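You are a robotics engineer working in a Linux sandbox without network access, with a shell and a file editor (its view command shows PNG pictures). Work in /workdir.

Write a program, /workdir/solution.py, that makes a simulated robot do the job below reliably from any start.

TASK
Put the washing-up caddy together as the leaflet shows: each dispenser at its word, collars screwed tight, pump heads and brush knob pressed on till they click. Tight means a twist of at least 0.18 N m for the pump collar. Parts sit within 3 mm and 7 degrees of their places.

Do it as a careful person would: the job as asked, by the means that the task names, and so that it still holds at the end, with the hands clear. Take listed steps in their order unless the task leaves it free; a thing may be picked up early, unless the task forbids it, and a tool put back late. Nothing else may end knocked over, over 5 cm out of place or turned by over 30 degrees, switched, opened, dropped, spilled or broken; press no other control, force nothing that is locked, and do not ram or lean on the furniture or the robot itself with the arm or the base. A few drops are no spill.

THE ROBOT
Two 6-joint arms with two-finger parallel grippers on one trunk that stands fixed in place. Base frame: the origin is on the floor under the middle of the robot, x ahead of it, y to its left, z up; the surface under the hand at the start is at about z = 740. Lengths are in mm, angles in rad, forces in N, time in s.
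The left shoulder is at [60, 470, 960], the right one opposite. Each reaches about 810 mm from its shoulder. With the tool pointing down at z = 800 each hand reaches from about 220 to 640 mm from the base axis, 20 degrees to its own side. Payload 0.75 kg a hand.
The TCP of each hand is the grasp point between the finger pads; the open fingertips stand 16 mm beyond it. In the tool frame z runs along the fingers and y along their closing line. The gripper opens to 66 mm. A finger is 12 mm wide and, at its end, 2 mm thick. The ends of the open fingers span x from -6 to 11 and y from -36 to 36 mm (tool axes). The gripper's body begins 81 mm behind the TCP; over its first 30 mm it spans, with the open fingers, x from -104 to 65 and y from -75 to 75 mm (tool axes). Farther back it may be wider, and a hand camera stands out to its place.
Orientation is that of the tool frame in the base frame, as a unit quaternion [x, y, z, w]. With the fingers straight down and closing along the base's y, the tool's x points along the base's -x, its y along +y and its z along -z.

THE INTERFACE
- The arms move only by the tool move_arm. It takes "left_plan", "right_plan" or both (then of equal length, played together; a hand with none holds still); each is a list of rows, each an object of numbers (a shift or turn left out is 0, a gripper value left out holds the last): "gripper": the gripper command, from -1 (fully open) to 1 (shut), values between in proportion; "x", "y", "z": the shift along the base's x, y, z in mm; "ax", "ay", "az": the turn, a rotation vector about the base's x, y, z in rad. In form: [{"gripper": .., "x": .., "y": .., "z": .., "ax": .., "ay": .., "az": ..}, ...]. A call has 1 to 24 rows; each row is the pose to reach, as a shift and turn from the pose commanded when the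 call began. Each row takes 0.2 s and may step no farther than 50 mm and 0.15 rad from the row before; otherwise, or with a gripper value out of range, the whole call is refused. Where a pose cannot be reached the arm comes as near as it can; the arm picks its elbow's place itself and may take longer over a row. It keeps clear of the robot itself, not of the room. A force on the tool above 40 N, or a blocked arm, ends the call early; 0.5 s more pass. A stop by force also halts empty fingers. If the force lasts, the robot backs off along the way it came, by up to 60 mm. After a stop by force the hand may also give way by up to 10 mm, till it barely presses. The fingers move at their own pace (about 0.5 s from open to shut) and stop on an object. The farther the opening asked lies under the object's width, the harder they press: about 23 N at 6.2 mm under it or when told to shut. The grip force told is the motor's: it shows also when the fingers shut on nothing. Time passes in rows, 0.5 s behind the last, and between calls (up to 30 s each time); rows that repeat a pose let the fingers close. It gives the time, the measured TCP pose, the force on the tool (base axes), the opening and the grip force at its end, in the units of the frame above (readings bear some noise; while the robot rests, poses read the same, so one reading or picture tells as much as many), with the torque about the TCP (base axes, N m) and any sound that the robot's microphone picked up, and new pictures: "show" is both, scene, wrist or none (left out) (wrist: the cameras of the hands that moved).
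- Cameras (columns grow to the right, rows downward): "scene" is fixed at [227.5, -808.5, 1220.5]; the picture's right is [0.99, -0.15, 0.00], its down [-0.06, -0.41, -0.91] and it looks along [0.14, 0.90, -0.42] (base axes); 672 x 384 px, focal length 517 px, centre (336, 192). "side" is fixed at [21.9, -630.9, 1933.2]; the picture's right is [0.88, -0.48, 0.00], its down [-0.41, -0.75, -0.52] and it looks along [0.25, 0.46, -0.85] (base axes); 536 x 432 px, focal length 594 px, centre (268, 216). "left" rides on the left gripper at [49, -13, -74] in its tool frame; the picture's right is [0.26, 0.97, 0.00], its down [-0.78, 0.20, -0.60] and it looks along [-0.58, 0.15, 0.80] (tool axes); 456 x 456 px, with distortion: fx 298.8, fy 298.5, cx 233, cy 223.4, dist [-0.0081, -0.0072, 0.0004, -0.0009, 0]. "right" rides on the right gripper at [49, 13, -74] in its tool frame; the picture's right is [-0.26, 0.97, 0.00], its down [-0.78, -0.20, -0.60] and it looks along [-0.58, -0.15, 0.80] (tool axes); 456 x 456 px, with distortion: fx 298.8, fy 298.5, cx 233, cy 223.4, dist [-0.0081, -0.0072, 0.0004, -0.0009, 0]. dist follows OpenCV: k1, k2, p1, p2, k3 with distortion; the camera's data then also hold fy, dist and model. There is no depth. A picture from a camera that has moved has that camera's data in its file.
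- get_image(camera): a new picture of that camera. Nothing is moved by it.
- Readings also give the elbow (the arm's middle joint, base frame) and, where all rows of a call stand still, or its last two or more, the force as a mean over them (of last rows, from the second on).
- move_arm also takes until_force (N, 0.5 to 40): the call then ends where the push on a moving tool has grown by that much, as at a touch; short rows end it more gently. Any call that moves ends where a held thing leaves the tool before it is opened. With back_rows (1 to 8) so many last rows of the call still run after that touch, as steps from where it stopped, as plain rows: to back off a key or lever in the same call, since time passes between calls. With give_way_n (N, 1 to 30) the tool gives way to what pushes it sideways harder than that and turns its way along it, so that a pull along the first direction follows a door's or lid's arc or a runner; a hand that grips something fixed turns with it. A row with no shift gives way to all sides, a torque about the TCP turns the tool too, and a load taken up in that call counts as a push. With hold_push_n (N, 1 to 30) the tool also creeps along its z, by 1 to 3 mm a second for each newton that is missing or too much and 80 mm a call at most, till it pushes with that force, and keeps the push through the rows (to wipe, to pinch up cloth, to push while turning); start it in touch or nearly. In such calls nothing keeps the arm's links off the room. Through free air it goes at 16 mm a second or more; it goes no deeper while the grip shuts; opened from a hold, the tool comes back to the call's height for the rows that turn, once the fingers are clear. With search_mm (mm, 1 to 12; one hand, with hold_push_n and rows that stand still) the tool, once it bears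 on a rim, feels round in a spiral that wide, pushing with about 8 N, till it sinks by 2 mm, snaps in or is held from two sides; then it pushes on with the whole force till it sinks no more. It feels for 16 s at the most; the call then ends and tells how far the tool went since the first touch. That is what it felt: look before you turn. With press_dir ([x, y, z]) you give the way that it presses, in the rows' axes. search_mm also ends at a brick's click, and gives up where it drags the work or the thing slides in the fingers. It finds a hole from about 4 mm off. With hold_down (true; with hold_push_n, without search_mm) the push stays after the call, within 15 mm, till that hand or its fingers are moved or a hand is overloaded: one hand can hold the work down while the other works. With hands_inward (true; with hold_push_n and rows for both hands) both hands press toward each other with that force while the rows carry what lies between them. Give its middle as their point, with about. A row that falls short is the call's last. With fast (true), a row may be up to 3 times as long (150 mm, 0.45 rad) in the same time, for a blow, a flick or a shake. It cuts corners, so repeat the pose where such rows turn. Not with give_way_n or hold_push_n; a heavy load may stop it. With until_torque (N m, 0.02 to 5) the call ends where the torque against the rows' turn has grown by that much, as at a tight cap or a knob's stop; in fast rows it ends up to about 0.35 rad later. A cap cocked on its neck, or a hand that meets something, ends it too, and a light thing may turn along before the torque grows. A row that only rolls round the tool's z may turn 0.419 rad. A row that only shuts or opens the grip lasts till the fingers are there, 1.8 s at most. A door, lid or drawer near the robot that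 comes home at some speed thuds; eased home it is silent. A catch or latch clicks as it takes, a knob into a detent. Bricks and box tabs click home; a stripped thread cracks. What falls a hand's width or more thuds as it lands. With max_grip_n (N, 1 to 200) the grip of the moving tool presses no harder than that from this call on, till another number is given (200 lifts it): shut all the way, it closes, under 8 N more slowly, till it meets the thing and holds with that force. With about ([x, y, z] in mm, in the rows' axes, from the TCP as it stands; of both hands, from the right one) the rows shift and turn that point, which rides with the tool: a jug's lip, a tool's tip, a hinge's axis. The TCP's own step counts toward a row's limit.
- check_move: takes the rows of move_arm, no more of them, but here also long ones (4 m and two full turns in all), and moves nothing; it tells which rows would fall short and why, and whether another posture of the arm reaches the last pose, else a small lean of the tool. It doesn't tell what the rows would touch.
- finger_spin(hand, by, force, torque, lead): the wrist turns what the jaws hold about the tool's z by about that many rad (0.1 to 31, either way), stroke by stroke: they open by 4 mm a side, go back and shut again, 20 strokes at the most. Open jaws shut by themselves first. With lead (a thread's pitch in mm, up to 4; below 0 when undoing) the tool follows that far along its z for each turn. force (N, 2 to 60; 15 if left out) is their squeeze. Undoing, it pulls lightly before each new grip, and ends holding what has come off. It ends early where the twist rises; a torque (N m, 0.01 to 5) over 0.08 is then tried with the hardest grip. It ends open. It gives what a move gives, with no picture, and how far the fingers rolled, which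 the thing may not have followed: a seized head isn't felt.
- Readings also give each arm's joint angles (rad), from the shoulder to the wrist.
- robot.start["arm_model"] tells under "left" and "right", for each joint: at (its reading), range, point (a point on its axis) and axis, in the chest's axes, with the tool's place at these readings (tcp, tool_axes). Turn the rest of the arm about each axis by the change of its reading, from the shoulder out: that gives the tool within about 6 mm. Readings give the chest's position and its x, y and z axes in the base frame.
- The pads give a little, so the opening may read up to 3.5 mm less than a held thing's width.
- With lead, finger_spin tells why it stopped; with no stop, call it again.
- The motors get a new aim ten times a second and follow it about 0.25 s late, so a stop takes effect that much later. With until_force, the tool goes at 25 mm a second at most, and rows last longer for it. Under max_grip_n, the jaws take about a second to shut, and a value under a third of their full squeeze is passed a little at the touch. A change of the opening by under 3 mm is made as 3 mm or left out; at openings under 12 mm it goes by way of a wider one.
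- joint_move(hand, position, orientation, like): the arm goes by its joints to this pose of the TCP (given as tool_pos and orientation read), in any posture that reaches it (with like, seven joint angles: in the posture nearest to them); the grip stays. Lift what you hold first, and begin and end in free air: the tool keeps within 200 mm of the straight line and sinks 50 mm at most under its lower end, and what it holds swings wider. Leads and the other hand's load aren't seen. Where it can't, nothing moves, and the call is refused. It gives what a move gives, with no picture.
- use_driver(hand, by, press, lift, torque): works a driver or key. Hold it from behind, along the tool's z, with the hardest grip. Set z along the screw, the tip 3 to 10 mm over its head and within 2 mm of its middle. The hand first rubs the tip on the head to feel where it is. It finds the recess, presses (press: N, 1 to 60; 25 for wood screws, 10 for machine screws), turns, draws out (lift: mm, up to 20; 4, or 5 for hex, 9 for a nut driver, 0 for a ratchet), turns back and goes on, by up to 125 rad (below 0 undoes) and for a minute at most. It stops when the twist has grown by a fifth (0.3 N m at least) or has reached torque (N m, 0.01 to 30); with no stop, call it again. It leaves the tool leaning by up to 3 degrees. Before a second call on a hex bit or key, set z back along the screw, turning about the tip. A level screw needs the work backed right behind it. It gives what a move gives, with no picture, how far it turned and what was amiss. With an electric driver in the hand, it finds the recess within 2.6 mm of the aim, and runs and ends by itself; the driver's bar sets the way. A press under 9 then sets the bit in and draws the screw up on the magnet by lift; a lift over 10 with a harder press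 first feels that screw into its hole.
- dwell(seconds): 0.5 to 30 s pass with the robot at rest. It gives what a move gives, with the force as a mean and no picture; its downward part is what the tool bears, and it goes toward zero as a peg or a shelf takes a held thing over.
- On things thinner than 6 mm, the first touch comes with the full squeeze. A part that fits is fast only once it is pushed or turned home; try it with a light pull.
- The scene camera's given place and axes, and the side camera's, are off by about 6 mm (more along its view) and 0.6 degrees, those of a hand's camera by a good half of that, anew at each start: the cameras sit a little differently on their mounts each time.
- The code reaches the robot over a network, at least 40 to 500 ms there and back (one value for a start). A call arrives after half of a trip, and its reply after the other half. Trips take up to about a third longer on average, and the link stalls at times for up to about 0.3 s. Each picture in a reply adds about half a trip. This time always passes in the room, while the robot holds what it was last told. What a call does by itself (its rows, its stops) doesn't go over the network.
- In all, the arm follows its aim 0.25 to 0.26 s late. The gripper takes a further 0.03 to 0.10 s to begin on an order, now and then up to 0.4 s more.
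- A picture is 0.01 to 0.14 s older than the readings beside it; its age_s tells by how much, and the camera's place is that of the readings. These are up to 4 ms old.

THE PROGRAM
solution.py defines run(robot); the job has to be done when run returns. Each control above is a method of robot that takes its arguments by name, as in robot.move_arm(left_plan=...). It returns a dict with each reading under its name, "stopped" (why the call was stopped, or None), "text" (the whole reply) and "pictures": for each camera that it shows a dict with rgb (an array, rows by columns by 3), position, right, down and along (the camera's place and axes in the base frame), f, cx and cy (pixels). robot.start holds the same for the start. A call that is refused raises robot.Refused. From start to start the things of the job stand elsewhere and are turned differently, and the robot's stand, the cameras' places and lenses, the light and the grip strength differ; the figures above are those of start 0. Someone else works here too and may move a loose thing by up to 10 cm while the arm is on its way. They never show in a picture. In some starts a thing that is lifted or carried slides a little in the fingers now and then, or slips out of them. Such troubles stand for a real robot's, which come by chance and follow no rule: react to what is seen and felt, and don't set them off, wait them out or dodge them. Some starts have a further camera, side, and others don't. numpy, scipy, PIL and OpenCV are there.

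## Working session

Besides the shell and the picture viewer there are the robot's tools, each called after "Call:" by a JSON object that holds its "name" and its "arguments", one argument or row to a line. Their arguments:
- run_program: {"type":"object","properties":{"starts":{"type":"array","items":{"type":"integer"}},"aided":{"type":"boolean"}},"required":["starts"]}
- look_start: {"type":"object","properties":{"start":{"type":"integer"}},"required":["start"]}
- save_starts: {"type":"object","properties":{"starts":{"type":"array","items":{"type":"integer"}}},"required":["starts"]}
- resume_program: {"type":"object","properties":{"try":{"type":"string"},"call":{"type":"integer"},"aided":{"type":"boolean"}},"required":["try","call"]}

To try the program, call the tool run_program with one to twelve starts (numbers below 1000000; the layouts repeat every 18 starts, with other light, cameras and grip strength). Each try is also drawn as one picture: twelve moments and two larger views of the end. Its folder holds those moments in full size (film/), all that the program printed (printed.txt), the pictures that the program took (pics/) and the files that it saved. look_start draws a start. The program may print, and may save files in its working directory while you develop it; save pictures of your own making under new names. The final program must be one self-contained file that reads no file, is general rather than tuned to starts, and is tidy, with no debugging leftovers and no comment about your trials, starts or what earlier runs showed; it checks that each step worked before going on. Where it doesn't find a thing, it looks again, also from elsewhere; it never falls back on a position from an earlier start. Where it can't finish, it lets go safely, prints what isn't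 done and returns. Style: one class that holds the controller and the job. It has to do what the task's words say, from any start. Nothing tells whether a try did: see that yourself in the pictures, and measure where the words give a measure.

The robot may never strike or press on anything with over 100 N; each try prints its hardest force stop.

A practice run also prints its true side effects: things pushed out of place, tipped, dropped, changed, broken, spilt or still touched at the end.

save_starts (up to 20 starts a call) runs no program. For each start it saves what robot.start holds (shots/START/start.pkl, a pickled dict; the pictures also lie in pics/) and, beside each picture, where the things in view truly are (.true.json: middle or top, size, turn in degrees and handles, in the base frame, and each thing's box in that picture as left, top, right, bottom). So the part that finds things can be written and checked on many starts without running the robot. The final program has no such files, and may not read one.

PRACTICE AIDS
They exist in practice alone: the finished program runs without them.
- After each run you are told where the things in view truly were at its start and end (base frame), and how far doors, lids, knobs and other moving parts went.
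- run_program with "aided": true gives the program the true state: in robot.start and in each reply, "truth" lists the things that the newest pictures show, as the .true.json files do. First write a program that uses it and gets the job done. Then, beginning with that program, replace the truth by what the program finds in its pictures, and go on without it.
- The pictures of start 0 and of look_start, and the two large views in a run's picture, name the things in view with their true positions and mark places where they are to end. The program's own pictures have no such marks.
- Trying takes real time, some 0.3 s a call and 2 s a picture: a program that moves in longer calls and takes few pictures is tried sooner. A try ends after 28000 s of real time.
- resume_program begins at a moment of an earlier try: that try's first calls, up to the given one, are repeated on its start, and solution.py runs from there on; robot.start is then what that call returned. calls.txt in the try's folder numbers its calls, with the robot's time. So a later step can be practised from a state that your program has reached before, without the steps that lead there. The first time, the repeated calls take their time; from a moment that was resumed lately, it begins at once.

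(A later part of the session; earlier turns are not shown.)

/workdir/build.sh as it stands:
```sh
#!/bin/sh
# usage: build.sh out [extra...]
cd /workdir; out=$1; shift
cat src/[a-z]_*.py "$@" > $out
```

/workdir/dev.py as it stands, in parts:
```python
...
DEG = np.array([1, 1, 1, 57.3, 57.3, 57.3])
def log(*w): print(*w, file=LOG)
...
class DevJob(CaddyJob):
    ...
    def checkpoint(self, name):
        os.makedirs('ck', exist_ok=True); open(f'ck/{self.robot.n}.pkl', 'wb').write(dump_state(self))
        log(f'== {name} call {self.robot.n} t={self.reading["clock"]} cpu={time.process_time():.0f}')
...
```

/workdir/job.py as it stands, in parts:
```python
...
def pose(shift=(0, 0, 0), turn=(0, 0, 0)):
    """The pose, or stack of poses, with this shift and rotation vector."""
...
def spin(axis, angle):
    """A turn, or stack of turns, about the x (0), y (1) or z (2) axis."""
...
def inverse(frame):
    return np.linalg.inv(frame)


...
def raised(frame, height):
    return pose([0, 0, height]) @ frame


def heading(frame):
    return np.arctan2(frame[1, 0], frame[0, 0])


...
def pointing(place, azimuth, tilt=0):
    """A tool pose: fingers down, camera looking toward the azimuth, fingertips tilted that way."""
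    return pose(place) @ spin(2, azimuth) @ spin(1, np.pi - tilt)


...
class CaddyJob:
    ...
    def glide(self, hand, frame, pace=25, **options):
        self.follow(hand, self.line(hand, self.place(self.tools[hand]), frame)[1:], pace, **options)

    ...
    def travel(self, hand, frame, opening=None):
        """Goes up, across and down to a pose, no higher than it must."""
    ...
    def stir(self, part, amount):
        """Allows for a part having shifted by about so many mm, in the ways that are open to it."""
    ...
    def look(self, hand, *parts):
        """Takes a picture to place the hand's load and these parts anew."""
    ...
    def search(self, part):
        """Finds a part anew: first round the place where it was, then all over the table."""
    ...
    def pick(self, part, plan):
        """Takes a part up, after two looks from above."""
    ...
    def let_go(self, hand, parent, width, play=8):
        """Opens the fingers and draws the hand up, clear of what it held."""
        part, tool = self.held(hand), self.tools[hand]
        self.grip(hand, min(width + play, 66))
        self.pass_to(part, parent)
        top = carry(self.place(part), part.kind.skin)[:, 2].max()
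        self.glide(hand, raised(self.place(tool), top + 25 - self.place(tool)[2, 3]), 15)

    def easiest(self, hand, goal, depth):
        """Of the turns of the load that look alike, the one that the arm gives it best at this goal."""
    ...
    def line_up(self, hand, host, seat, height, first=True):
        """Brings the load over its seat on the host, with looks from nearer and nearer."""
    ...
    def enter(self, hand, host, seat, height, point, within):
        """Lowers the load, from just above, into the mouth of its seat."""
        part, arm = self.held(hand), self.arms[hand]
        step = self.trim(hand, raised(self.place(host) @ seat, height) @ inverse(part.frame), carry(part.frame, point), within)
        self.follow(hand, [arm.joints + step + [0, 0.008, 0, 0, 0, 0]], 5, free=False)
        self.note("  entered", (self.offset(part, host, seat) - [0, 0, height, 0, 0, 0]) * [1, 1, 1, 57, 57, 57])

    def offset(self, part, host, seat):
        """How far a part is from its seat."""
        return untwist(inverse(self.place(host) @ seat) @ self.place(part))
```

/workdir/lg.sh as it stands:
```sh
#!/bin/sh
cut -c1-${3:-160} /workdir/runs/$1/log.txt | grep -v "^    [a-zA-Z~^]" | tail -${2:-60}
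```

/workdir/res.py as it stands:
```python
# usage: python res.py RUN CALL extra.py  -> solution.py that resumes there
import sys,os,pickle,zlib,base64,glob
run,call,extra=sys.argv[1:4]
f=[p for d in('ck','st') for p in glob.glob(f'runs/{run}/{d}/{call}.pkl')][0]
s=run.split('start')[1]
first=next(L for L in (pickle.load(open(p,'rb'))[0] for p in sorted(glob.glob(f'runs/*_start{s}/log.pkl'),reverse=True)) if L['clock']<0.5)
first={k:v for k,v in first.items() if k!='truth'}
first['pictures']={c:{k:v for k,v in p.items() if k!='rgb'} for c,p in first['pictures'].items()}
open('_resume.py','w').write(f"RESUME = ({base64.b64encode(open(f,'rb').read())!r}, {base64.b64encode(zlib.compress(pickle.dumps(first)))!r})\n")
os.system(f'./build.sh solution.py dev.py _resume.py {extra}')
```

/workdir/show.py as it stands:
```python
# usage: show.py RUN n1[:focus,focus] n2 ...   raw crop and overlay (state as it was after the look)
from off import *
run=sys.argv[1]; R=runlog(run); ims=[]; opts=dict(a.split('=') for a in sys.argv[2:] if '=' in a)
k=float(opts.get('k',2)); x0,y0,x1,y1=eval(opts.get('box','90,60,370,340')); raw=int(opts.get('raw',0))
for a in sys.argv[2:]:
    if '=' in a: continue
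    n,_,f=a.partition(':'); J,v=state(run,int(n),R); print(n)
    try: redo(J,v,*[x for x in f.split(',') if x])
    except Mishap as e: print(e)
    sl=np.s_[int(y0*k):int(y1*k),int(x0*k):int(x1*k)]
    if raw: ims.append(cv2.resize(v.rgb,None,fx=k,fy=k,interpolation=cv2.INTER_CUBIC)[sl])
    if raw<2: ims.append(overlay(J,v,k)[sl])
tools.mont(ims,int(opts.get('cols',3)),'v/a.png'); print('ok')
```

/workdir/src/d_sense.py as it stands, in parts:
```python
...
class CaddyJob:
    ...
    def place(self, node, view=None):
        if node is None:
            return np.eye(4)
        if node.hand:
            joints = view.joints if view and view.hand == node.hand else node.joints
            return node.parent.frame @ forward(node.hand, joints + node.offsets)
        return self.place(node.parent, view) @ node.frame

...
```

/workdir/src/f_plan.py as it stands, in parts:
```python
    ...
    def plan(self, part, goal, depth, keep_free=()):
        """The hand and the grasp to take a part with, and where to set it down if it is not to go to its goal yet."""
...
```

```bash
cd /workdir; ./lg.sh 015_start0 120 190
```

```text
DISH dispenser left 0.17453292519943295 24 None
   f35 step [ 330  530 -110 -119 -514  761] err [-0.6  4.7 -4.5  5.7  8.2  2.8] [-0.55 -0.45 -0.74]
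 snap 36 left
  see DISH dispenser [0.78] 165 [ 0.22 -0.69  0.31 -0.01  0.02 -0.58]
   f37 step [   0   66   60  -20 -136   12] err [-1.6 -1.7  6.3  5.3 -7.  -2.3] [-0.97 -0.   -0.97]
 snap 38 left
  see DISH dispenser [0.77] 208 [ 0.18 -0.    0.08  0.09 -0.03 -0.06]
   f39 step [  2  37  13 -16 -48  16] err [ 3.7  0.6  0.9 -3.8 -0.1 14.3] [-0.51 -0.71 -0.37]
  grasp miss [ 0.79 -0.6   0.19 -0.11 -0.05 -0.43]
  width 22.9 24 22.8
   f41 step [  1 -52 -28  14  79 -18] err [ 0.1 -0.5  1.7 -1.  -7.  -0.5] [ 0.77 -0.27 -0.11]
 snap 42 left
  see DISH dispenser [0.8] 199 [ 0.07  0.09 -0.62 -0.01  0.05 -0.02]
  easiest 0.19839198263852545
   f43 step [  1 -66 -54  15 118 -23] err [ 3.7  1.3 -3.2 -2.4  2.5  9. ] [ 0.29 -1.11  0.41]
   f44 step [ 338  587 -926  142  303 -783] err [ -2.3 -10.2   7.4   0.9  -5.2   2.8] [0.47 1.08 3.45]
 snap 45 left
  see DISH dispenser [0.78] 199 [-0.11 -0.23  0.24  0.03 -0.   -0.22]
  see base [0.51 0.58 0.58] 309 [-1.62 -0.92  0.36  0.04  0.14  0.44]
   f46 step [  3  23  52  -7 -66  14] err [-1.6  4.9 -6.2 -0.3  4.1 -0.8] [ 0.95  0.42 -0.87]
 snap 47 left
  see DISH dispenser [0.78] 198 [-0.05 -0.12  0.09 -0.01  0.   -0.06]
  see base [0.55 0.54 0.53] 286 [ 0.56 -0.16 -0.28  0.14  0.03  0.08]
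  off [-1.35  0.74 -0.85 -0.28  0.17 -0.1 ]
== lined up call 47 t=92.5 cpu=2
   f48 step [ 0  0  0  5 -8  0] err [ 0.2  0.7  0.2  4.7  4.9 -1.3] [-1.48 -0.12 -0.57]
   f49 step [ 0  0  0 -5 -5  0] err [-1.5  0.8 -0.5  4.7  1.2 -2.1] [-0.14  0.06 -0.29]
   f50 step [ 0 18  0  0  0  0] err [ 0.  -2.4 -0.2 -2.4 -5.5  0.6] [ 1.33 -0.48  1.52]
  entered [ 0.18  0.47 -2.95 -0.69  0.08 -0.11]
   f51 step [  4   7  51  -9 -67   9] err [-1.7  1.3 -7.6 -1.3  4.8 -4.4] [1.6  0.25 1.5 ]
seated [-0.25  1.85 -0.47  0.16  0.05 -0.17]
   f53 step [  0 -23 -32   0  55  -1] err [ 1.5  5.7 -4.4  0.2 -2.4 -4. ] [ 0.37 -1.47 -1.7 ]
 snap 54 left
  see base [0.51 0.49 0.48] 266 [-0.26 -0.03 -0.03  0.13  0.07 -0.  ]
  see DISH dispenser [0.76] 169 [-0.63 -0.92 -0.36 -0.34 -0.52  0.06]
after [-0.07  1.42 -0.65 -0.06 -0.58 -0.07]
== DISH dispenser call 54 t=103.7 cpu=3
HANDS dispenser left 0.3490658503988659 24 None
   f55 step [  0 -23 -49   0  72  -1] err [ 0.1  5.8 -5.6  0.2  1.6  1.1] [ 0.52 -0.57 -1.49]
   f56 step [ 115 -595  980  192 -517 -472] err [-6.8  4.1 -4.1  3.6  5.9 -3.9] [ 1.69  1.24 -0.57]
 snap 57 left
  see HANDS dispenser [0.69] 141 [ 0.3  -0.22  0.72 -0.21 -0.16 -0.05]
   f58 step [   4   77   52   36 -130  -45] err [ -3.8  -3.2   8.4   7.4  -4.1 -13.3] [-0.71  1.95 -0.8 ]
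 snap 59 left
  see HANDS dispenser [0.67] 185 [ 0.36 -0.44  0.47 -0.3  -0.18 -0.07]
   f60 step [-1 -1 -7  8  2 -2] err [ 0.7 -7.4  2.7 -4.8 -0.4  1.9] [-0.07  0.42  2.1 ]
   f61 step [ -1  45  15  26 -53 -27] err [-0.1 -1.6  4.3 -2.7 -2.7  1. ] [-0.44  1.05 -0.5 ]
  grasp miss [ 1.15  0.06 -0.02 -0.09  0.04  0.04]
  width 23.0 24 22.5
   f63 step [  1 -56 -26 -31  79  37] err [ 1.2 -1.9  3.7  0.9 -6.5 -1.2] [-0.26 -0.24  0.03]
 snap 64 left
  see HANDS dispenser [0.67] 192 [ 0.29 -0.15  0.31 -0.24 -0.3  -0.18]
  easiest 0.40861651861315657
   f65 step [   3 -154 -162  -65  311   89] err [-0.1  0.8 -3.9 -3.1  3.9  7.3] [0.58 0.05 0.7 ]
   f66 step [ -64  751 -961  -72  203  181] err [-5.8  0.8 -4.4 -4.   2.7 -0.2] [3.17 2.78 0.86]
 snap 67 left
  see HANDS dispenser [0.69] 191 [-0.2  -0.1  -0.15 -0.06  0.1   0.18]
  see base [0.54 0.53 0.53] 199 [-0.17 -0.12  0.12 -0.    0.   -0.02]
   f68 step [  6  16  57   6 -72 -11] err [ 4.2 -5.   4.3 -3.7  0.6  4.1] [-1.94 -0.82  1.41]
 snap 69 left
  see HANDS dispenser [0.64] 191 [-0.06 -0.05  0.01 -0.02  0.    0.03]
  see base [0.49 0.48 0.48] 189 [ 0.    0.31  0.02  0.08  0.06 -0.05]
  off [-2.19 -0.49  1.14  0.04 -0.02 -0.01]
   f70 step [-4  6 -7  2  1 -4] err [ 1.7 -2.9  2.1  1.4  0.9  3.7] [-1.24 -0.64  0.99]
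 snap 71 left
  see HANDS dispenser [0.65] 191 [-0.03 -0.02  0.01 -0.01  0.    0.02]
  see base [0.47 0.48 0.45] 193 [-0.02  0.09  0.25  0.02 -0.01  0.02]
  off [-1.46 -0.79  0.94 -0.09  0.13  0.11]
== lined up call 71 t=130.6 cpu=5
   f72 step [  0   0   0  -5 -10   0] err [ 0.4  0.2 -2.5 -0.6 -0.7  0. ] [ 0.44 -0.61  0.8 ]
   f73 step [0 0 0 0 3 0] err [ 0.  -0.3  7.3 -0.7 -8.9 -0.5] [ 0.04  0.22 -1.9 ]
   f74 step [0 0 0 0 2 0] err [ 0.1  0.   0.2  0.  -2.2  0. ] [ 0.24 -0.27  0.04]
   f75 step [ 0 19  0  0  0  0] err [-0.  -0.1 -1.2 -3.   0.8  1.1] [0.46 0.29 0.38]
  entered [ 0.09  1.16 -4.34  0.6   0.03  0.05]
   f76 step [ -3  12  37  12 -56 -11] err [-2.9 -0.5 -4.9  4.3  7.6 -5.6] [0.61 0.71 1.65]
seated [ 0.37  0.69 -0.36 -0.02  0.17 -0.12]
   f78 step [  0 -23 -32  -3  55   6] err [ 1.3  2.8 -2.7  2.9 -2.4 -0.3] [-0.18 -1.55 -0.57]
 snap 79 left
  see base [0.45 0.45 0.47] 202 [ 0.22  0.05 -0.14  0.02 -0.03 -0.01]
  see HANDS dispenser [0.67] 162 [ 1.25 -0.3   0.15 -0.73 -0.36  0.02]
after [ 1.26 -0.95 -0.36 -0.98 -0.08  0.06]
== HANDS dispenser call 79 t=143.3 cpu=5
```

View /workdir/runs/015_start0/film.png

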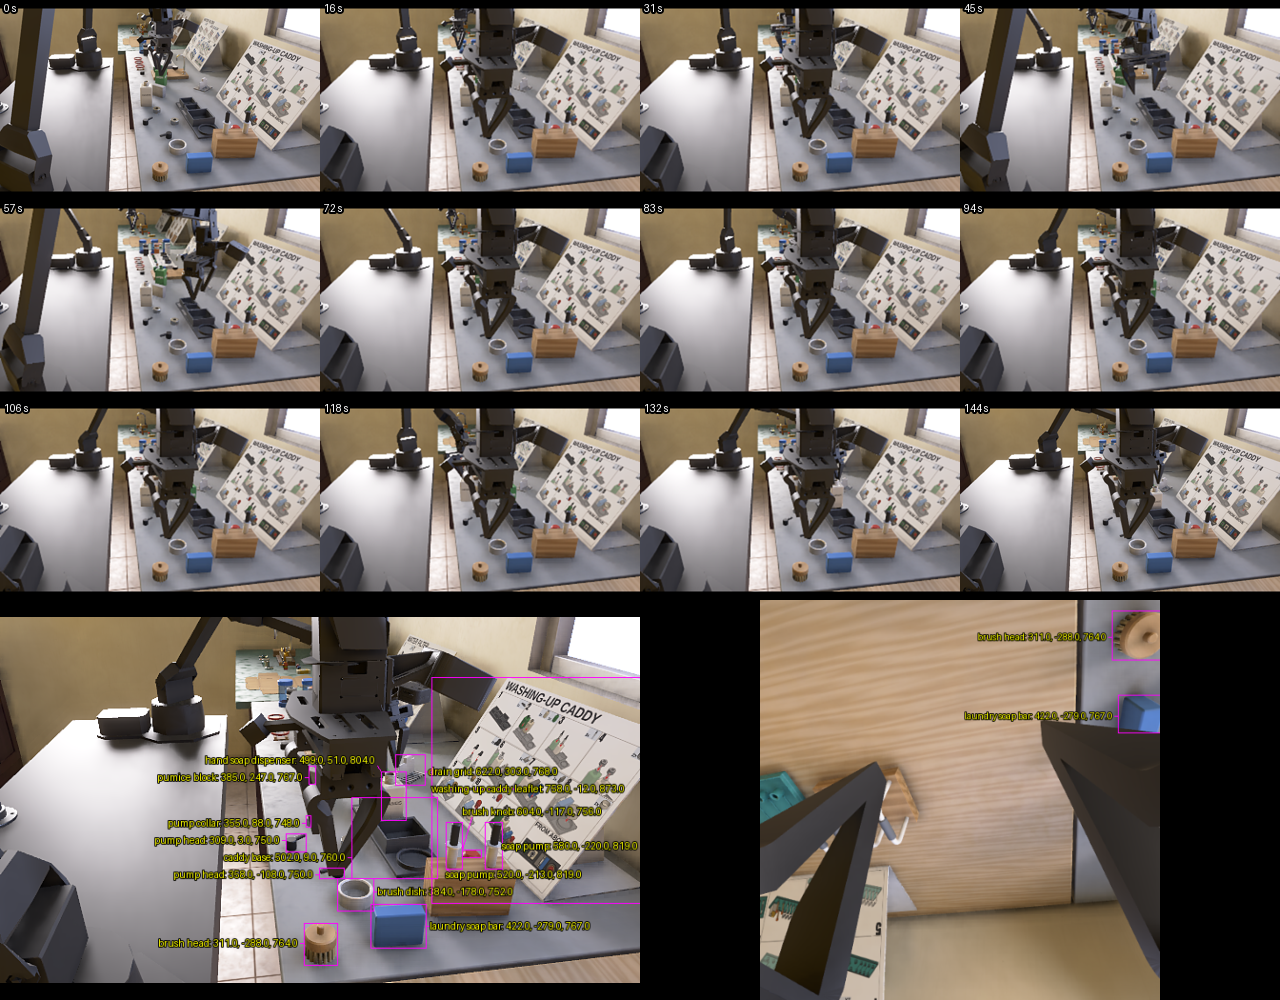

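```bash
cd /workdir; cat > x3.py <<'E'
VERBOSE = True
def retry(J, f):
    for _ in range(3):
        try: return f()
        except Missing as e:
            log('MISSING', e); J.search(e.part)
def park(self, hand):
    self.travel(hand, pointing([290, 470, 1030] if hand == 'left' else [480, -560, 1040], 0)); self.busy = None
DevJob.park = park
def experiment(J):
    base = J.parts['base']
    for n, hn in (('first pump', 'HANDS dispenser'),):
        p, host = J.parts[n], J.parts[hn]; seat = pose([0, 0, 108])
        log(J.place(p)[:3, 3])
        P = J.plan(p, J.place(host) @ seat, 100); log(n, P.hand, P.tilt, P.width, P.spot)
        h = P.hand
        J.pick(p, P); J.look(h)
        J.checkpoint('picked')
        seat = seat @ J.easiest(h, J.place(host) @ seat, 100)
        J.line_up(h, host, seat, 100)
        J.checkpoint('lined up')
        J.line_up(h, host, seat, 38, False)
        J.checkpoint('lined up 2')
        J.enter(h, host, seat, 36, [0, 0, -38], 0.4)
        J.look(h, host)
        log('now', J.offset(p, host, seat) * DEG)
        J.checkpoint(n)
E
python res.py 015_start0 79 x3.py
```

```text
(no output)
```

Call:
{"name": "resume_program", "arguments": {
  "try": "015_start0",
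  "call": 79,
  "aided": true
}}

```text
start 0: the program ran to its end; ended at 198 s after 32 calls; force stops 0; side effects: sinkset pump0 is still touched; picture: runs/016_start0/film.png
truly, at the start (base frame, mm): caddy base middle [502.0, 9.0, 760.0], turned -86.0 degrees; dish soap dispenser middle [417.0, 367.0, 794.0], turned -117.0 degrees; soap pump middle [520.0, -213.0, 819.0], turned -97.0 degrees; hand soap dispenser middle [321.0, 163.0, 794.0], turned -7.0 degrees; soap pump middle [580.0, -220.0, 819.0], turned -97.0 degrees; drain grid middle [622.0, 303.0, 768.0], turned 131.0 degrees; pumice block middle [385.0, 247.0, 767.0], turned 45.0 degrees; laundry soap bar middle [422.0, -279.0, 767.0], turned 87.0 degrees; brush dish middle [384.0, -178.0, 752.0], turned -21.0 degrees; brush head middle [311.0, -288.0, 764.0], turned -139.0 degrees; pump collar middle [409.0, -14.0, 748.0], turned -70.0 degrees; pump head middle [309.0, 3.0, 750.0], turned 125.0 degrees; pump collar middle [355.0, 88.0, 748.0], turned -33.0 degrees; pump head middle [358.0, -108.0, 750.0], turned -72.0 degrees; brush knob middle [604.0, -117.0, 756.0], turned 68.0 degrees; pump block middle [550.0, -217.0, 776.0], turned -97.0 degrees
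truly, at the end (base frame, mm): caddy base middle [502.0, 9.0, 760.0], turned -86.0 degrees; dish soap dispenser middle [494.0, 117.0, 804.0], turned -176.0 degrees; soap pump middle [498.0, 50.0, 861.0], turned -26.0 degrees; hand soap dispenser middle [499.0, 50.0, 804.0], turned 4.0 degrees; soap pump middle [580.0, -220.0, 819.0], turned -97.0 degrees; drain grid middle [622.0, 303.0, 768.0], turned 131.0 degrees; pumice block middle [385.0, 247.0, 767.0], turned 45.0 degrees; laundry soap bar middle [422.0, -279.0, 767.0], turned 87.0 degrees; brush dish middle [384.0, -178.0, 752.0], turned -21.0 degrees; brush head middle [311.0, -288.0, 764.0], turned -139.0 degrees; pump collar middle [409.0, -14.0, 748.0], turned -70.0 degrees; pump head middle [309.0, 3.0, 750.0], turned 125.0 degrees; pump collar middle [355.0, 88.0, 748.0], turned -33.0 degrees; pump head middle [358.0, -108.0, 750.0], turned -72.0 degrees; brush knob middle [604.0, -117.0, 756.0], turned 68.0 degrees; washing-up caddy leaflet middle [758.0, -12.0, 873.0], turned -86.0 degrees
```

```bash
cd /workdir; ./lg.sh 016_start0 120 190
```

```text
[ 521.49 -219.81  851.2 ]
first pump right 0.7155849933176751 11.5 None
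   f80 step [   2   49 -585  -14  527   48] err [  0.3  24.1 -68.5  -1.9  27.3   1.1] [ 1.97 -1.48  7.21]
   f81 step [ -735 -1266  1732   -79  -105   238] err [ 8.6 -1.9 -2.1  1.3 -0.3  2.6] [ 0.38 -2.21  1.06]
   f82 step [ 722  831 -525 -755 -516 1520] err [ 1.5 -1.7  3.3  3.7  0.9  1.6] [-1.52  0.18 -0.64]
 snap 83 right
  see first pump [0.89] 28 [ 1.82  0.6   0.06  0.07 -0.07  0.  ]
   f84 step [  1  61  42 -57 -72  97] err [ 1.4 -2.5  2.5 12.4 -3.8 -9.4] [-1.92  1.48 -0.77]
 snap 85 right
  see first pump [0.74] 120 [ 0.57  0.61  0.43  0.27 -0.15 -0.02]
   f86 step [ -1  45  17 -46 -37  71] err [-3.3 -2.3  3.4  7.9 -7.2 -7.8] [-0.24 -0.43 -0.68]
  grasp miss [ 0.59 -0.4   0.47 -0.23  0.42 -0.03]
  width 10.9 11.5 23.7
   f88 step [   0 -129 -116  131  168 -222] err [-1.   1.7 -2.7  2.8  1.4 -3.9] [ 0.32 -0.03 -0.24]
 snap 89 right
  see first pump [0.56 0.56 0.56] 154 [ 0.11 -0.4  -0.09 -2.52  0.41 -0.28]
== picked call 89 t=163.2 cpu=2
  easiest 1.702335251765728
   f90 step [   0  -39  -97   49  102 -103] err [-0.6  4.5 -0.9 -2.3  0.2  3.2] [ 0.69 -0.21 -1.71]
   f91 step [  147   482  -855   674   -38 -1326] err [ -0.4 -12.8   9.8  -2.3  -3.6   4. ] [-0.26 -1.35  5.04]
 snap 92 right
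  see first pump [0.58 0.54 0.56] 159 [-0.    0.08 -0.11 -0.34  0.04 -0.05]
   f93 step [  1  -7 110  -3 -90   0] err [-0.4  3.7  3.3 -0.2 -5.3 -2.4] [ 0.57  0.19 -3.3 ]
 snap 94 right
  see first pump [0.57 0.54 0.55] 157 [-0.01 -0.04 -0.06 -0.27  0.1  -0.03]
  off [-0.33 -0.27 -3.23 -0.11  0.18  0.06]
   f95 step [  0   3 -18   2  17   1] err [ 0.2 -1.  -0.6  1.7 -3.3 -0.1] [0.01 0.72 1.36]
 snap 96 right
  see first pump [0.56 0.54 0.56] 157 [ 0.02  0.03 -0.03 -0.17  0.08 -0.01]
  off [ 0.43 -0.8   1.22 -0.44 -0.    0.03]
== lined up call 96 t=175.5 cpu=2
   f97 step [  -1    6  197   -7 -195    9] err [ 0.8 -5.6  5.8  8.   1.5 -4. ] [-2.05  0.18  1.21]
 snap 98 right
  see first pump [0.6  0.59 0.55] 157 [-0.01  0.21  0.06  0.09  0.14  0.04]
  see HANDS dispenser [0.6  0.72] 73 [-1.09 -0.58  1.09  1.28 -0.11  0.12]
  off [ 2.37 -2.22 -0.2   1.23  0.32  0.1 ]
   f99 step [ -8 -25  55  17 -49 -10] err [-0.8  5.9  3.  -0.1 -0.  -4.2] [-0.1  -0.92 -5.23]
   f100 step [ 1 -5 -4  0  1  4] err [ -0.8   4.9 -11.    4.2   7.7  -1.1] [0.49 0.67 0.37]
 snap 101 right
  see first pump [0.6  0.55 0.62] 160 [0.   0.14 0.02 0.09 0.11 0.  ]
  see HANDS dispenser [0.72] 65 [ 0.1   0.08  0.18  0.22 -0.16 -0.2 ]
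  off [ 0.15 -1.1   0.73  0.33 -0.15  0.25]
== lined up 2 call 101 t=183.7 cpu=3
   f102 step [ 0  0  0 -2  0  0] err [-0.4 -1.  -0.3  2.1 -5.5  0.6] [0.59 0.72 1.47]
   f103 step [0 0 0 0 5 0] err [ 0.3  0.1  1.1 -1.5 -5.1 -0.6] [0.42 0.41 0.09]
   f104 step [0 0 0 0 4 0] err [-0.1 -1.   6.8  0.4 -3.6  0.3] [-0.45 -0.6  -1.73]
   f105 step [ 0  0  0  0 -3  0] err [ 0.1 -0.4  0.7 -1.   3.  -0. ] [-0.32 -0.5  -0.38]
   f106 step [ 0  0  0  0 -4  0] err [-0.2 -0.4 -0.1  1.1  3.9 -0.5] [-0.38 -0.42 -0.18]
   f107 step [ 0  0  0  0 -4  0] err [-0.  -0.3 -0.5 -0.   3.8  0. ] [-0.32 -0.36 -0.09]
   f108 step [ 0  0  0  0 -3  0] err [ 0.   0.6 -2.6  0.3 -3.  -0.3] [0.58 0.76 1.09]
   f109 step [0 0 0 0 6 0] err [-0.1 -0.1  0.2 -0.  -5.6 -0. ] [0.6  0.58 0.72]
   f110 step [ 0 20  0  0  0  0] err [-0.2 -9.   5.8  2.8 -6.2 -1. ] [-0.11  0.26  4.41]
  entered [-0.21 -1.82 -0.33  0.38 -0.22  0.27]
 snap 111 right
  see first pump [0.63] 140 [ 0.04  0.17  0.03  0.24 -0.01 -0.02]
  see HANDS dispenser [0.79] 80 [ 0.04  0.36  0.    0.14  0.04 -0.08]
now [-0.1  -1.62 35.28  0.74 -0.17  0.35]
== first pump call 111 t=198.0 cpu=3
```

```bash
cd /workdir; python show.py 016_start0 "85:first pump" "89" "98:HANDS dispenser" "111:HANDS dispenser" raw=1 k=1.6 box=60,60,400,456 cols=4 | tail -1
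```

```text
ok
```

View /workdir/v/a.png

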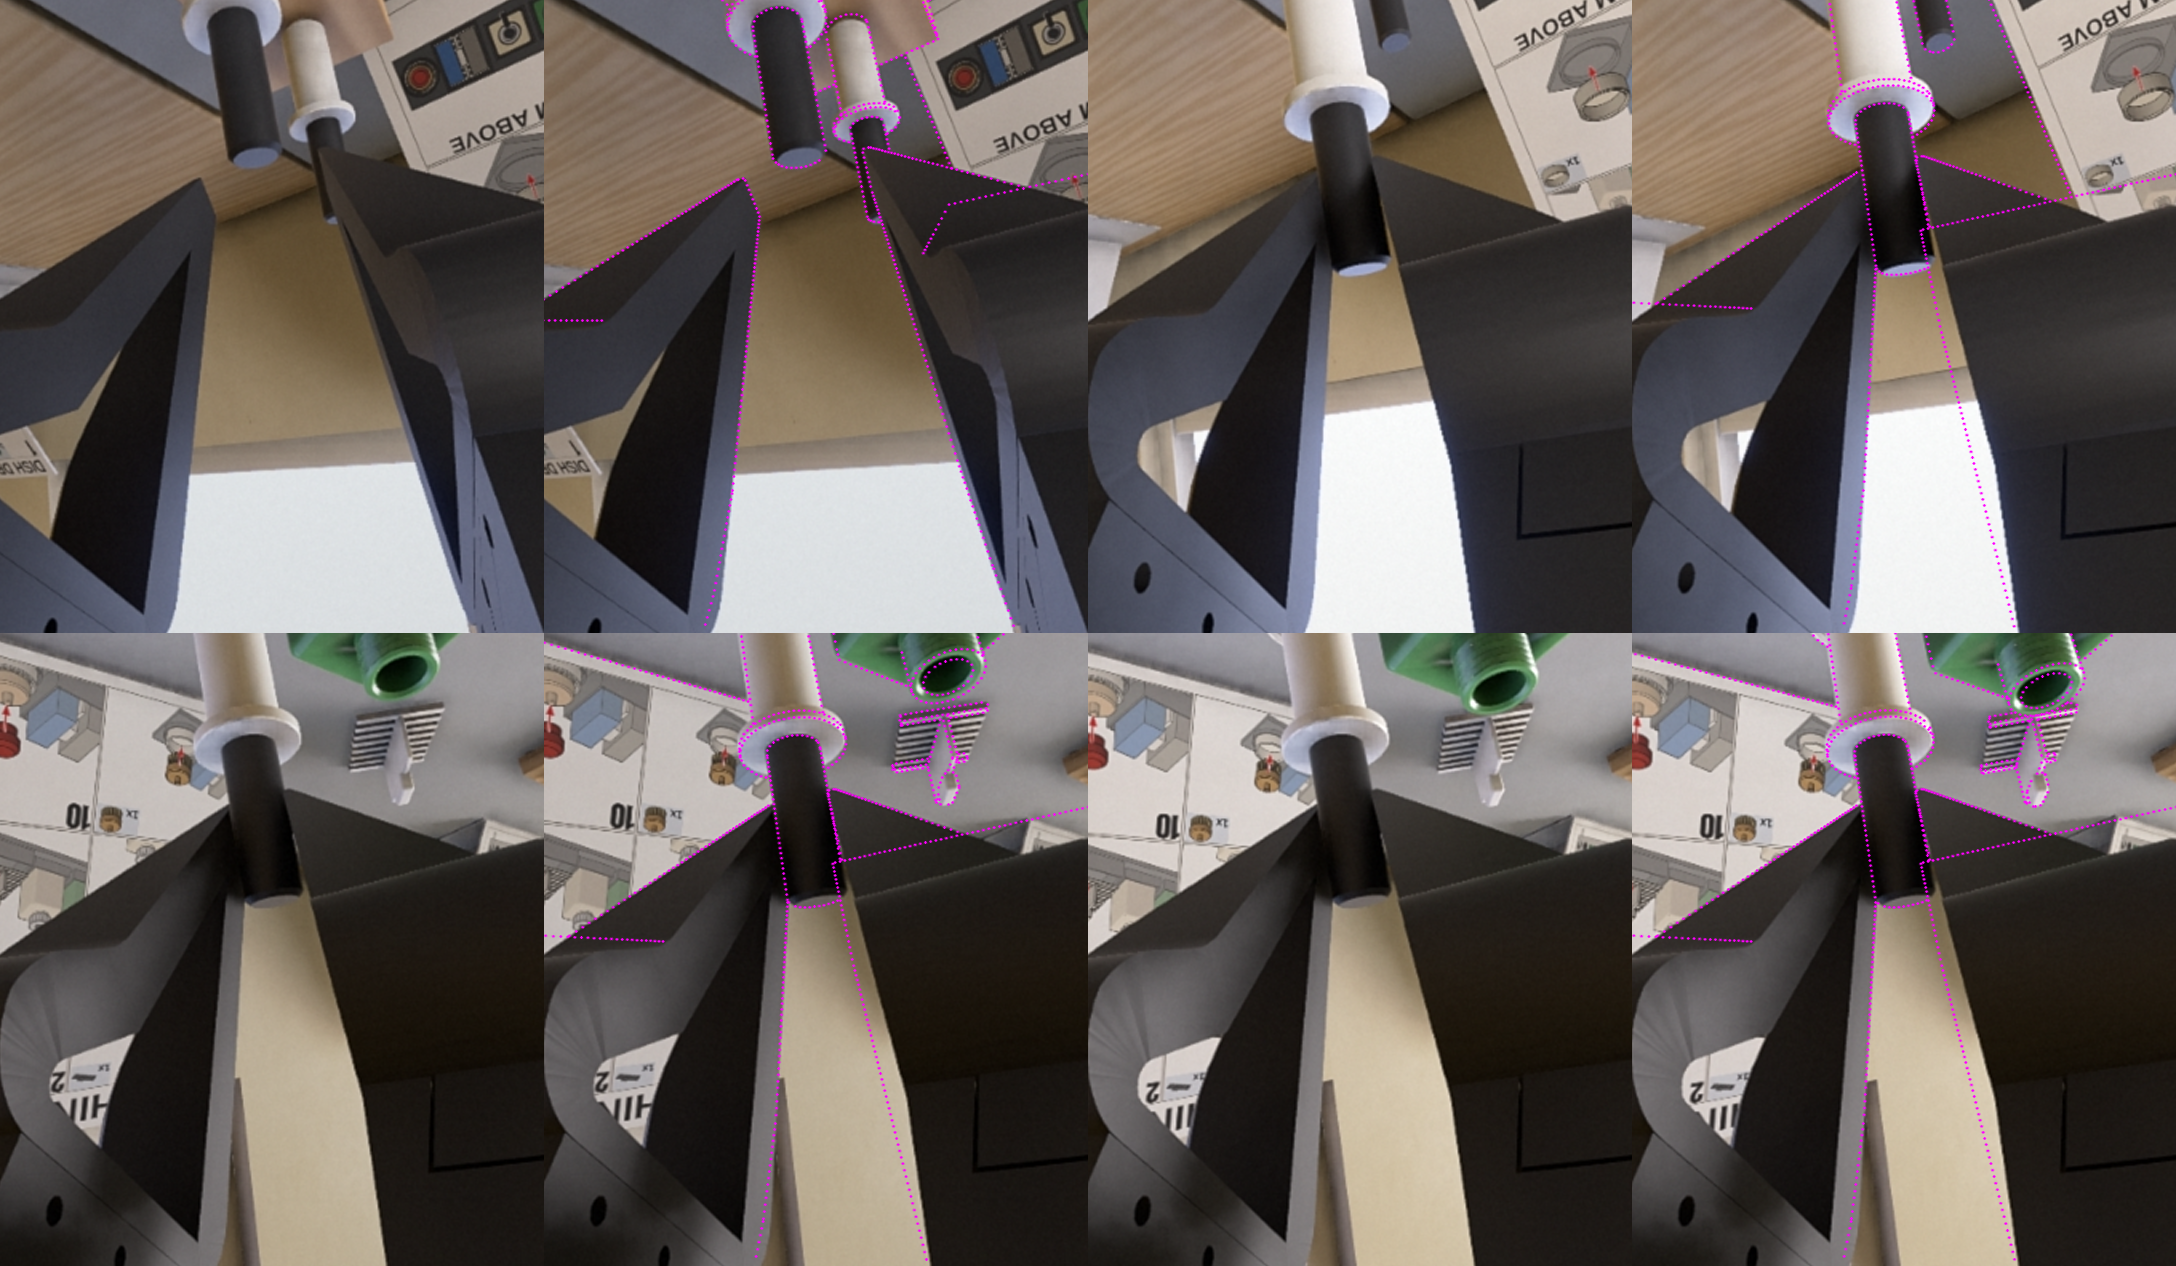

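```bash
cd /workdir; cat > xc.py <<'E'
def retry(J, f):
    for _ in range(3):
        try: return f()
        except Missing as e:
            log('MISSING', e); J.search(e.part)
def park(self, hand):
    self.travel(hand, pointing([290, 470, 1030] if hand == 'left' else [480, -560, 1040], 0)); self.busy = None
DevJob.park = park
def ft(J, h): return np.array(J.reading[h + '_force']), np.array(J.reading[h + '_wrist_torque'])
E
cat > x3.py <<'E'
VERBOSE = True
def experiment(J):
    base = J.parts['base']
    p, host = J.parts['first pump'], J.parts['HANDS dispenser']; seat = pose([0, 0, 108]); h = 'right'
    seat = seat @ spin(2, heading(inverse(J.place(host)) @ J.place(p)))
    for z in (30, 24, 15, 5, -2):
        J.glide(h, raised(J.place(host) @ seat, z) @ inverse(p.frame), 6, free=False)
        log(z, J.offset(p, host, seat) * DEG, *ft(J, h))
        if J.offset(p, host, seat)[2] > z + 7: break
    J.look(h, host)
    log('now', J.offset(p, host, seat) * DEG)
    J.checkpoint('x')
E
sed -i 's/dev.py _resume.py {extra}/dev.py _resume.py xc.py {extra}/' res.py
python res.py 016_start0 111 x3.py
```

```text
(no output)
```

Call:
{"name": "resume_program", "arguments": {
  "try": "016_start0",
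  "call": 111,
  "aided": true
}}

```text
start 0: the program ran to its end; ended at 209 s after 6 calls; force stops 0; side effects: sinkset pump0 is still touched; picture: runs/017_start0/film.png
truly, at the start (base frame, mm): caddy base middle [502.0, 9.0, 760.0], turned -86.0 degrees; dish soap dispenser middle [417.0, 367.0, 794.0], turned -117.0 degrees; soap pump middle [520.0, -213.0, 819.0], turned -97.0 degrees; hand soap dispenser middle [321.0, 163.0, 794.0], turned -7.0 degrees; soap pump middle [580.0, -220.0, 819.0], turned -97.0 degrees; drain grid middle [622.0, 303.0, 768.0], turned 131.0 degrees; pumice block middle [385.0, 247.0, 767.0], turned 45.0 degrees; laundry soap bar middle [422.0, -279.0, 767.0], turned 87.0 degrees; brush dish middle [384.0, -178.0, 752.0], turned -21.0 degrees; brush head middle [311.0, -288.0, 764.0], turned -139.0 degrees; pump collar middle [409.0, -14.0, 748.0], turned -70.0 degrees; pump head middle [309.0, 3.0, 750.0], turned 125.0 degrees; pump collar middle [355.0, 88.0, 748.0], turned -33.0 degrees; pump head middle [358.0, -108.0, 750.0], turned -72.0 degrees; brush knob middle [604.0, -117.0, 756.0], turned 68.0 degrees; pump block middle [550.0, -217.0, 776.0], turned -97.0 degrees
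truly, at the end (base frame, mm): caddy base middle [502.0, 9.0, 760.0], turned -86.0 degrees; dish soap dispenser middle [494.0, 117.0, 804.0], turned -176.0 degrees; soap pump middle [497.0, 49.0, 828.0], turned -26.0 degrees; hand soap dispenser middle [498.0, 50.0, 804.0], turned 4.0 degrees; soap pump middle [580.0, -220.0, 819.0], turned -97.0 degrees; drain grid middle [622.0, 303.0, 768.0], turned 131.0 degrees; pumice block middle [385.0, 247.0, 767.0], turned 45.0 degrees; laundry soap bar middle [422.0, -279.0, 767.0], turned 87.0 degrees; brush dish middle [384.0, -178.0, 752.0], turned -21.0 degrees; brush head middle [311.0, -288.0, 764.0], turned -139.0 degrees; pump collar middle [409.0, -14.0, 748.0], turned -70.0 degrees; pump head middle [309.0, 3.0, 750.0], turned 125.0 degrees; pump collar middle [355.0, 88.0, 748.0], turned -33.0 degrees; pump head middle [358.0, -108.0, 750.0], turned -72.0 degrees; brush knob middle [604.0, -117.0, 756.0], turned 68.0 degrees; washing-up caddy leaflet middle [758.0, -12.0, 873.0], turned -86.0 degrees
```

```bash
cd /workdir; ./lg.sh 017_start0 120 190; cat fit8.py | head -60
```

```text
   f112 step [ -1 -11  45   1 -47  -1] err [ 0.1 -5.6  3.6 -5.1 -0.6  2.5] [ 0.15 -0.72  2.35]
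30 [-0.73  0.08 32.4  -0.12  0.24 -0.06] [ 9.9 11.6 -0.6] [-0.08  0.14  0.  ]
   f113 step [  0  11   6   5 -14  -3] err [-1.5 -7.4  8.7  2.4 -5.7 -5.7] [ 0.13 -0.96  2.08]
24 [-0.69  0.31 26.09 -0.23  0.13  0.14] [-0.4 -0.9  2.6] [ 0.04  0.03 -0.02]
   f114 step [  1  16   5  -2 -17   6] err [-1.4 -7.1  5.3  0.2  0.  -4.5] [ 0.2  -1.21  2.55]
15 [-0.88  0.71 17.58 -0.07  0.17  0.11] [2.3 1.1 2.6] [-0.12  0.18 -0.01]
   f115 step [  1  18   9   0 -25   5] err [-0.4 -6.5  7.   0.7 -3.4 -3.7] [-0.28 -0.61  1.94]
5 [-0.11  0.49  6.96 -0.15  0.14  0.13] [1.8 1.5 4.5] [-0.12  0.17  0.01]
   f116 step [  0  15   2  -1 -13   4] err [  0.1 -10.6   8.1   1.7  -5.1  -3.2] [-0.44 -0.09  4.43]
-2 [ 0.29 -0.    2.45 -0.42  0.13  0.12] [-3.8 -4.2  3.9] [-0.04 -0.12  0.09]
 snap 117 right
  see first pump [0.56 0.58 0.54] 113 [ 0.07  0.2  -0.07  0.43 -0.06  0.07]
  see HANDS dispenser [0.6  0.72] 89 [-2.42 -0.5   0.43 -0.26  1.28  0.36]
now [ 0.51  0.09  1.89 -0.88  0.94 -0.15]
== x call 117 t=208.3 cpu=1
from fit1 import *
import shp
np.set_printoptions(suppress=True,linewidth=200,precision=2)
MT=pickle.load(open('v/mount.pkl','rb')); M0=dict(MT); par=dict(shp.PAR['finger']); keys=[k for k in par if k not in('zt',)]
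V=[]
for run in sorted({r for r,h in MT}):
    for k,(i,c,p,r) in enumerate(pics(run)):
        if r['tag'][:4]=='fing' and r[c+'_grip_width']>10 or r['tag']=='survey' and k%3==0: V.append(((run,c),View(p),r[c+'_grip_width']))
mi={m:len(keys)+6*j for j,m in enumerate(MT)}; N=len(keys)+6*len(MT)
def items(par,w): return [(build('finger',par),frame([0,w/2,0])),(build('finger-',par),frame([0,-w/2,0]))]
for sig in (8,6,5,4,3,3,2,2,1.5,1.5,1,1,1):
    dV={}
    for k in keys:
        p=dict(par); p[k]+=0.001; dV[k]=[(build(n,p).V-build(n,par).V)/0.001 for n in('finger','finger-')]
    H=np.zeros((N,N)); g=np.zeros(N); Q=[]
    for m,v,w in V:
        it=items(par,w); Tc=MT[m]
        for f,(s,(sh,T)) in enumerate(zip(samples(v,Tc,it,6),it)):
            if not s: continue
            a=rowsfor(v,Tc,s['P'],s['n']); J=np.zeros((len(a),N)); E=sh.E[s['e']]
            J[:,mi[m]:mi[m]+6]=-np.c_[a,np.cross(s['P']-Tc[:3,3],a)]
            for j,k in enumerate(keys): d=dV[k][f]; J[:,j]=(a*(d[E[:,0]]*(1-s['t'][:,None])+d[E[:,1]]*s['t'][:,None])).sum(1)
            res,wt=match(*peaks(*v.profiles(s['uv'],s['n'],int(2+2.5*sig))),np.zeros(len(a)),sig)
            W=wt/(30*sig*sig)*np.where(s['P'][:,2]>-39,1,0.01); H+=(J.T*W)@J; g+=J.T@(W*res); Q.append((wt*np.exp(-res**2))[s['P'][:,2]>-39].mean())
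    for j,k in enumerate(keys): H[j,j]+=1e3 if k=='s' else 0.2
    for m,j in mi.items():
        w=np.array([.8,.8,.8,.004,.004,.004])**-2.; H[range(j,j+6),range(j,j+6)]+=w; g[j:j+6]-=w*np.r_[MT[m][:3,3]-M0[m][:3,3],rotvec(MT[m]@inv(M0[m]))]
    x=np.linalg.solve(H,g)
    for j,k in enumerate(keys): par[k]+=x[j]
    for m,j in mi.items(): MT[m]=move(MT[m],x[j:j+6],MT[m][:3,3])
print(np.mean(Q),{k:round(float(v),3) for k,v in par.items()})
for m in MT: print(m,MT[m][:3,3],MT[m][:3,3]-M0[m][:3,3],rotvec(MT[m]@inv(M0[m]))*1e3)
pickle.dump((par,MT),open('v/finger.pkl','wb'))
ims=[]
for run,k in(('005_start12',2),('005_start12',4),('005_start12',5),('005_start8',8),('005_start8',10),('005_start8',12)):
    i,c,p,r=pics(run)[k]; v=View(p); ims.append(draw(v,samples(v,MT[run,c],items(par,r[c+'_grip_width']),5),1.4,0.45))
mont(ims,3,'v/a.png')
```

```bash
cd /workdir; cat > x3.py <<'E'
VERBOSE = False
def experiment(J):
    base = J.parts['base']
    pump, host = J.parts['first pump'], J.parts['HANDS dispenser']; seat = pose([0, 0, 108]); h = 'right'
    J.let_go(h, host, 11.5, 10)
    J.stir(pump, 1); J.look(h, host, pump)
    log('pump', J.offset(pump, host, seat) * DEG)
    J.checkpoint('pump')
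    p = J.parts['first collar']; seat = pose([0, 0, 108])
    def f():
        P = J.plan(p, J.place(host) @ seat, 35); log(P.hand, P.tilt, P.width, P.spot)
        J.pick(p, P); J.look(P.hand); return P.hand
    h = retry(J, f)
    J.checkpoint('picked')
    seat = pose([0, 0, 0]) @ J.easiest(h, J.place(host) @ seat, 35)
    J.line_up(h, pump, seat, 35)
    J.line_up(h, pump, seat, 20, False)
    J.checkpoint('lined up')
    J.enter(h, pump, seat, 18, [0, 0, 16], 0.7)
    for z in (12, 5, 0, -4, -8):
        J.glide(h, raised(J.place(pump) @ seat, z) @ inverse(p.frame), 6, free=False)
        log(z, J.offset(p, pump, seat) * DEG, *ft(J, h))
        if J.offset(p, pump, seat)[2] > z + 6: break
    J.look(h, host, pump)
    log('now', J.offset(p, pump, seat) * DEG, J.offset(p, host, seat) * DEG)
    J.checkpoint('x')
E
python res.py 017_start0 117 x3.py
```

```text
(no output)
```

Call:
{"name": "resume_program", "arguments": {
  "try": "017_start0",
  "call": 117,
  "aided": true
}}

```text
start 0: the program ran to its end; ended at 293 s after 49 calls; force stops 0; side effects: sinkset collar0 is still touched; picture: runs/018_start0/film.png
truly, at the start (base frame, mm): caddy base middle [502.0, 9.0, 760.0], turned -86.0 degrees; dish soap dispenser middle [417.0, 367.0, 794.0], turned -117.0 degrees; soap pump middle [520.0, -213.0, 819.0], turned -97.0 degrees; hand soap dispenser middle [321.0, 163.0, 794.0], turned -7.0 degrees; soap pump middle [580.0, -220.0, 819.0], turned -97.0 degrees; drain grid middle [622.0, 303.0, 768.0], turned 131.0 degrees; pumice block middle [385.0, 247.0, 767.0], turned 45.0 degrees; laundry soap bar middle [422.0, -279.0, 767.0], turned 87.0 degrees; brush dish middle [384.0, -178.0, 752.0], turned -21.0 degrees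; brush head middle [311.0, -288.0, 764.0], turned -139.0 degrees; pump collar middle [409.0, -14.0, 748.0], turned -70.0 degrees; pump head middle [309.0, 3.0, 750.0], turned 125.0 degrees; pump collar middle [355.0, 88.0, 748.0], turned -33.0 degrees; pump head middle [358.0, -108.0, 750.0], turned -72.0 degrees; brush knob middle [604.0, -117.0, 756.0], turned 68.0 degrees; pump block middle [550.0, -217.0, 776.0], turned -97.0 degrees
truly, at the end (base frame, mm): caddy base middle [502.0, 9.0, 760.0], turned -86.0 degrees; dish soap dispenser middle [494.0, 117.0, 804.0], turned -176.0 degrees; soap pump middle [498.0, 52.0, 828.0], turned -25.0 degrees; hand soap dispenser middle [498.0, 51.0, 804.0], turned 4.0 degrees; soap pump middle [580.0, -220.0, 819.0], turned -97.0 degrees; drain grid middle [622.0, 303.0, 768.0], turned 131.0 degrees; pumice block middle [385.0, 247.0, 767.0], turned 45.0 degrees; laundry soap bar middle [422.0, -279.0, 767.0], turned 87.0 degrees; brush dish middle [384.0, -178.0, 752.0], turned -21.0 degrees; brush head middle [311.0, -288.0, 764.0], turned -139.0 degrees; pump collar middle [498.0, 50.0, 866.0], turned 76.0 degrees; pump head middle [309.0, 3.0, 750.0], turned 125.0 degrees; pump collar middle [355.0, 88.0, 748.0], turned -33.0 degrees; pump head middle [358.0, -108.0, 750.0], turned -72.0 degrees; brush knob middle [604.0, -117.0, 756.0], turned 68.0 degrees; plate hoop middle [480.0, -645.0, 793.0], turned -90.0 degrees
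```

```bash
cd /workdir; ./lg.sh 018_start0 120 190
```

```text
 snap 120 right
  see HANDS dispenser [0.56 0.61 0.65] 95 [ 1.11  0.39  0.17  0.5  -0.77  0.06]
  see first pump [0.68] 104 [-0.77 -1.94  3.63  0.5  -0.57  0.34]
pump [  0.36   0.41   1.22  -0.95  -0.16 150.24]
== pump call 120 t=212.6 cpu=1
left 0.3490658503988659 32 None
 snap 124 left
  see first collar [0.75] 120 [ 0.43  1.45  0.05  0.04 -0.02 -0.  ]
 snap 126 left
  see first collar [0.74] 139 [ 0.21 -0.03  0.29 -0.02 -0.14 -0.  ]
  grasp miss [-0.8  -0.01 -2.67  0.   -0.19 -0.16]
  width 31.2 32 22.6
 snap 130 left
  see first collar [0.84] 151 [ 0.71 -0.39  0.59 -0.13 -0.7  -0.11]
== picked call 130 t=234.4 cpu=2
  easiest 0.8846963453385628
 snap 133 left
  see first collar [0.81] 151 [ 0.08 -0.03 -0.02 -0.01 -0.12  0.01]
  see HANDS dispenser [0.62] 52 [ 1.27  0.58 -0.87  0.16 -0.21 -0.29]
  see first pump [0.42 0.47 0.57] 35 [-0.97  2.65  4.4   0.02 -0.06 -0.01]
 snap 135 left
  see first collar [0.81] 151 [ 0.04  0.01 -0.01  0.04 -0.07 -0.04]
  see HANDS dispenser [0.73] 32 [ 0.33  0.54 -0.19  0.09 -0.05 -0.29]
  see first pump [0.76] 12 [ 0.13 -0.21 -1.82 -0.41 -0.25  0.  ]
  off [-13.64   1.44   9.79   2.32  28.41  -3.85]
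 snap 139 left
  see first collar [0.79] 151 [ 0.02  0.01  0.    0.02 -0.06 -0.04]
  see HANDS dispenser [0.75] 37 [-0.09  0.28 -0.25  0.01  0.02 -0.24]
  see first pump [0.46 0.63] 20 [-1.31  0.22  0.39  0.07  0.08 -0.02]
  off [-9.64  0.83  2.49  1.73 27.39 -4.22]
 snap 143 left
  see first collar [0.8] 151 [ 0.02  0.01 -0.02  0.02 -0.02 -0.04]
  see HANDS dispenser [0.79] 35 [-0.05  0.13 -0.11 -0.03  0.03 -0.19]
  see first pump [0.69] 19 [ 0.31 -0.09 -1.55 -0.16 -0.53 -0.  ]
  off [-11.57   1.3    4.6    1.65  28.48  -4.49]
 snap 148 left
  see first collar [0.34 0.55 0.79] 174 [  2.89  -1.72   1.19  -9.86 -17.74  -0.57]
  see HANDS dispenser [0.76] 35 [ 0.21  0.54 -0.27  0.02 -0.    0.09]
  see first pump [0.58 0.65] 25 [ 0.29 -0.43 -0.87 -0.43  0.39  0.02]
  off [-10.7   -1.04  12.96  -8.3   10.32  -2.68]
 snap 152 left
  see first collar [0.38 0.74] 196 [  2.46  -1.2    1.09  -7.25 -13.36   0.41]
  see HANDS dispenser [0.72] 48 [-0.48 -0.17 -0.5   0.01  0.13  0.06]
  see first pump [0.34 0.6  0.54] 25 [ 3.16 -4.04 -1.81  1.35  0.91 -0.  ]
  off [-7.87  1.93 10.87 -7.97 -5.64  0.73]
 snap 156 left
  see first collar [0.47 0.64] 188 [ 0.1  -0.33  1.59 -3.73 -5.68  0.28]
  see HANDS dispenser [0.58 0.8 ] 77 [-1.37  2.81 -0.78  0.53  0.75  0.15]
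  see first pump [0.44 0.57 0.66] 27 [ 1.2   2.22  4.14  0.   -0.26  0.02]
  off [  1.97  -1.06 -15.68  -3.94  -6.19  -0.11]
== lined up call 159 t=280.9 cpu=3
  entered [ 0.92 -0.44 -0.24 -0.17 -0.66 -0.01]
12 [ 2.   -1.01  7.16 -0.1  -0.64 -0.03] [ 7.4 -6.4  1.3] [ 0.22  0.14 -0.08]
5 [ 1.62  0.91  3.49  0.08 -0.46 -0.06] [-1.9  1.7  3.5] [ 0.21  0.2  -0.1 ]
0 [ 0.18 -0.74  2.78  0.2  -0.   -0.05] [-2.4  2.   5.5] [-0.03  0.21 -0.05]
-4 [-1.38 -1.49  1.37 -0.03  0.35  0.02] [ 1.9 -0.7  6.9] [ 0.04  0.17 -0.05]
-8 [-2.16 -0.85 -2.66  0.01  0.6   0.01] [ 3.1 -2.2  7. ] [ 0.05  0.16 -0.05]
 snap 166 left
  see first collar [0.68] 175 [ 0.07 -0.22 -0.18 -0.76 -0.25  0.08]
  see HANDS dispenser [0.88] 79 [-0.04  1.15  0.47  0.   -0.    0.07]
  see first pump [0.52 0.83] 35 [-2.99  0.14  0.72 -0.84 -0.53  0.  ]
now [ 0.18  0.25 -4.47 -0.07  1.04  0.03] [ -0.24  -0.65 107.75  -2.06  -0.6  150.25]
== x call 166 t=292.5 cpu=4
```

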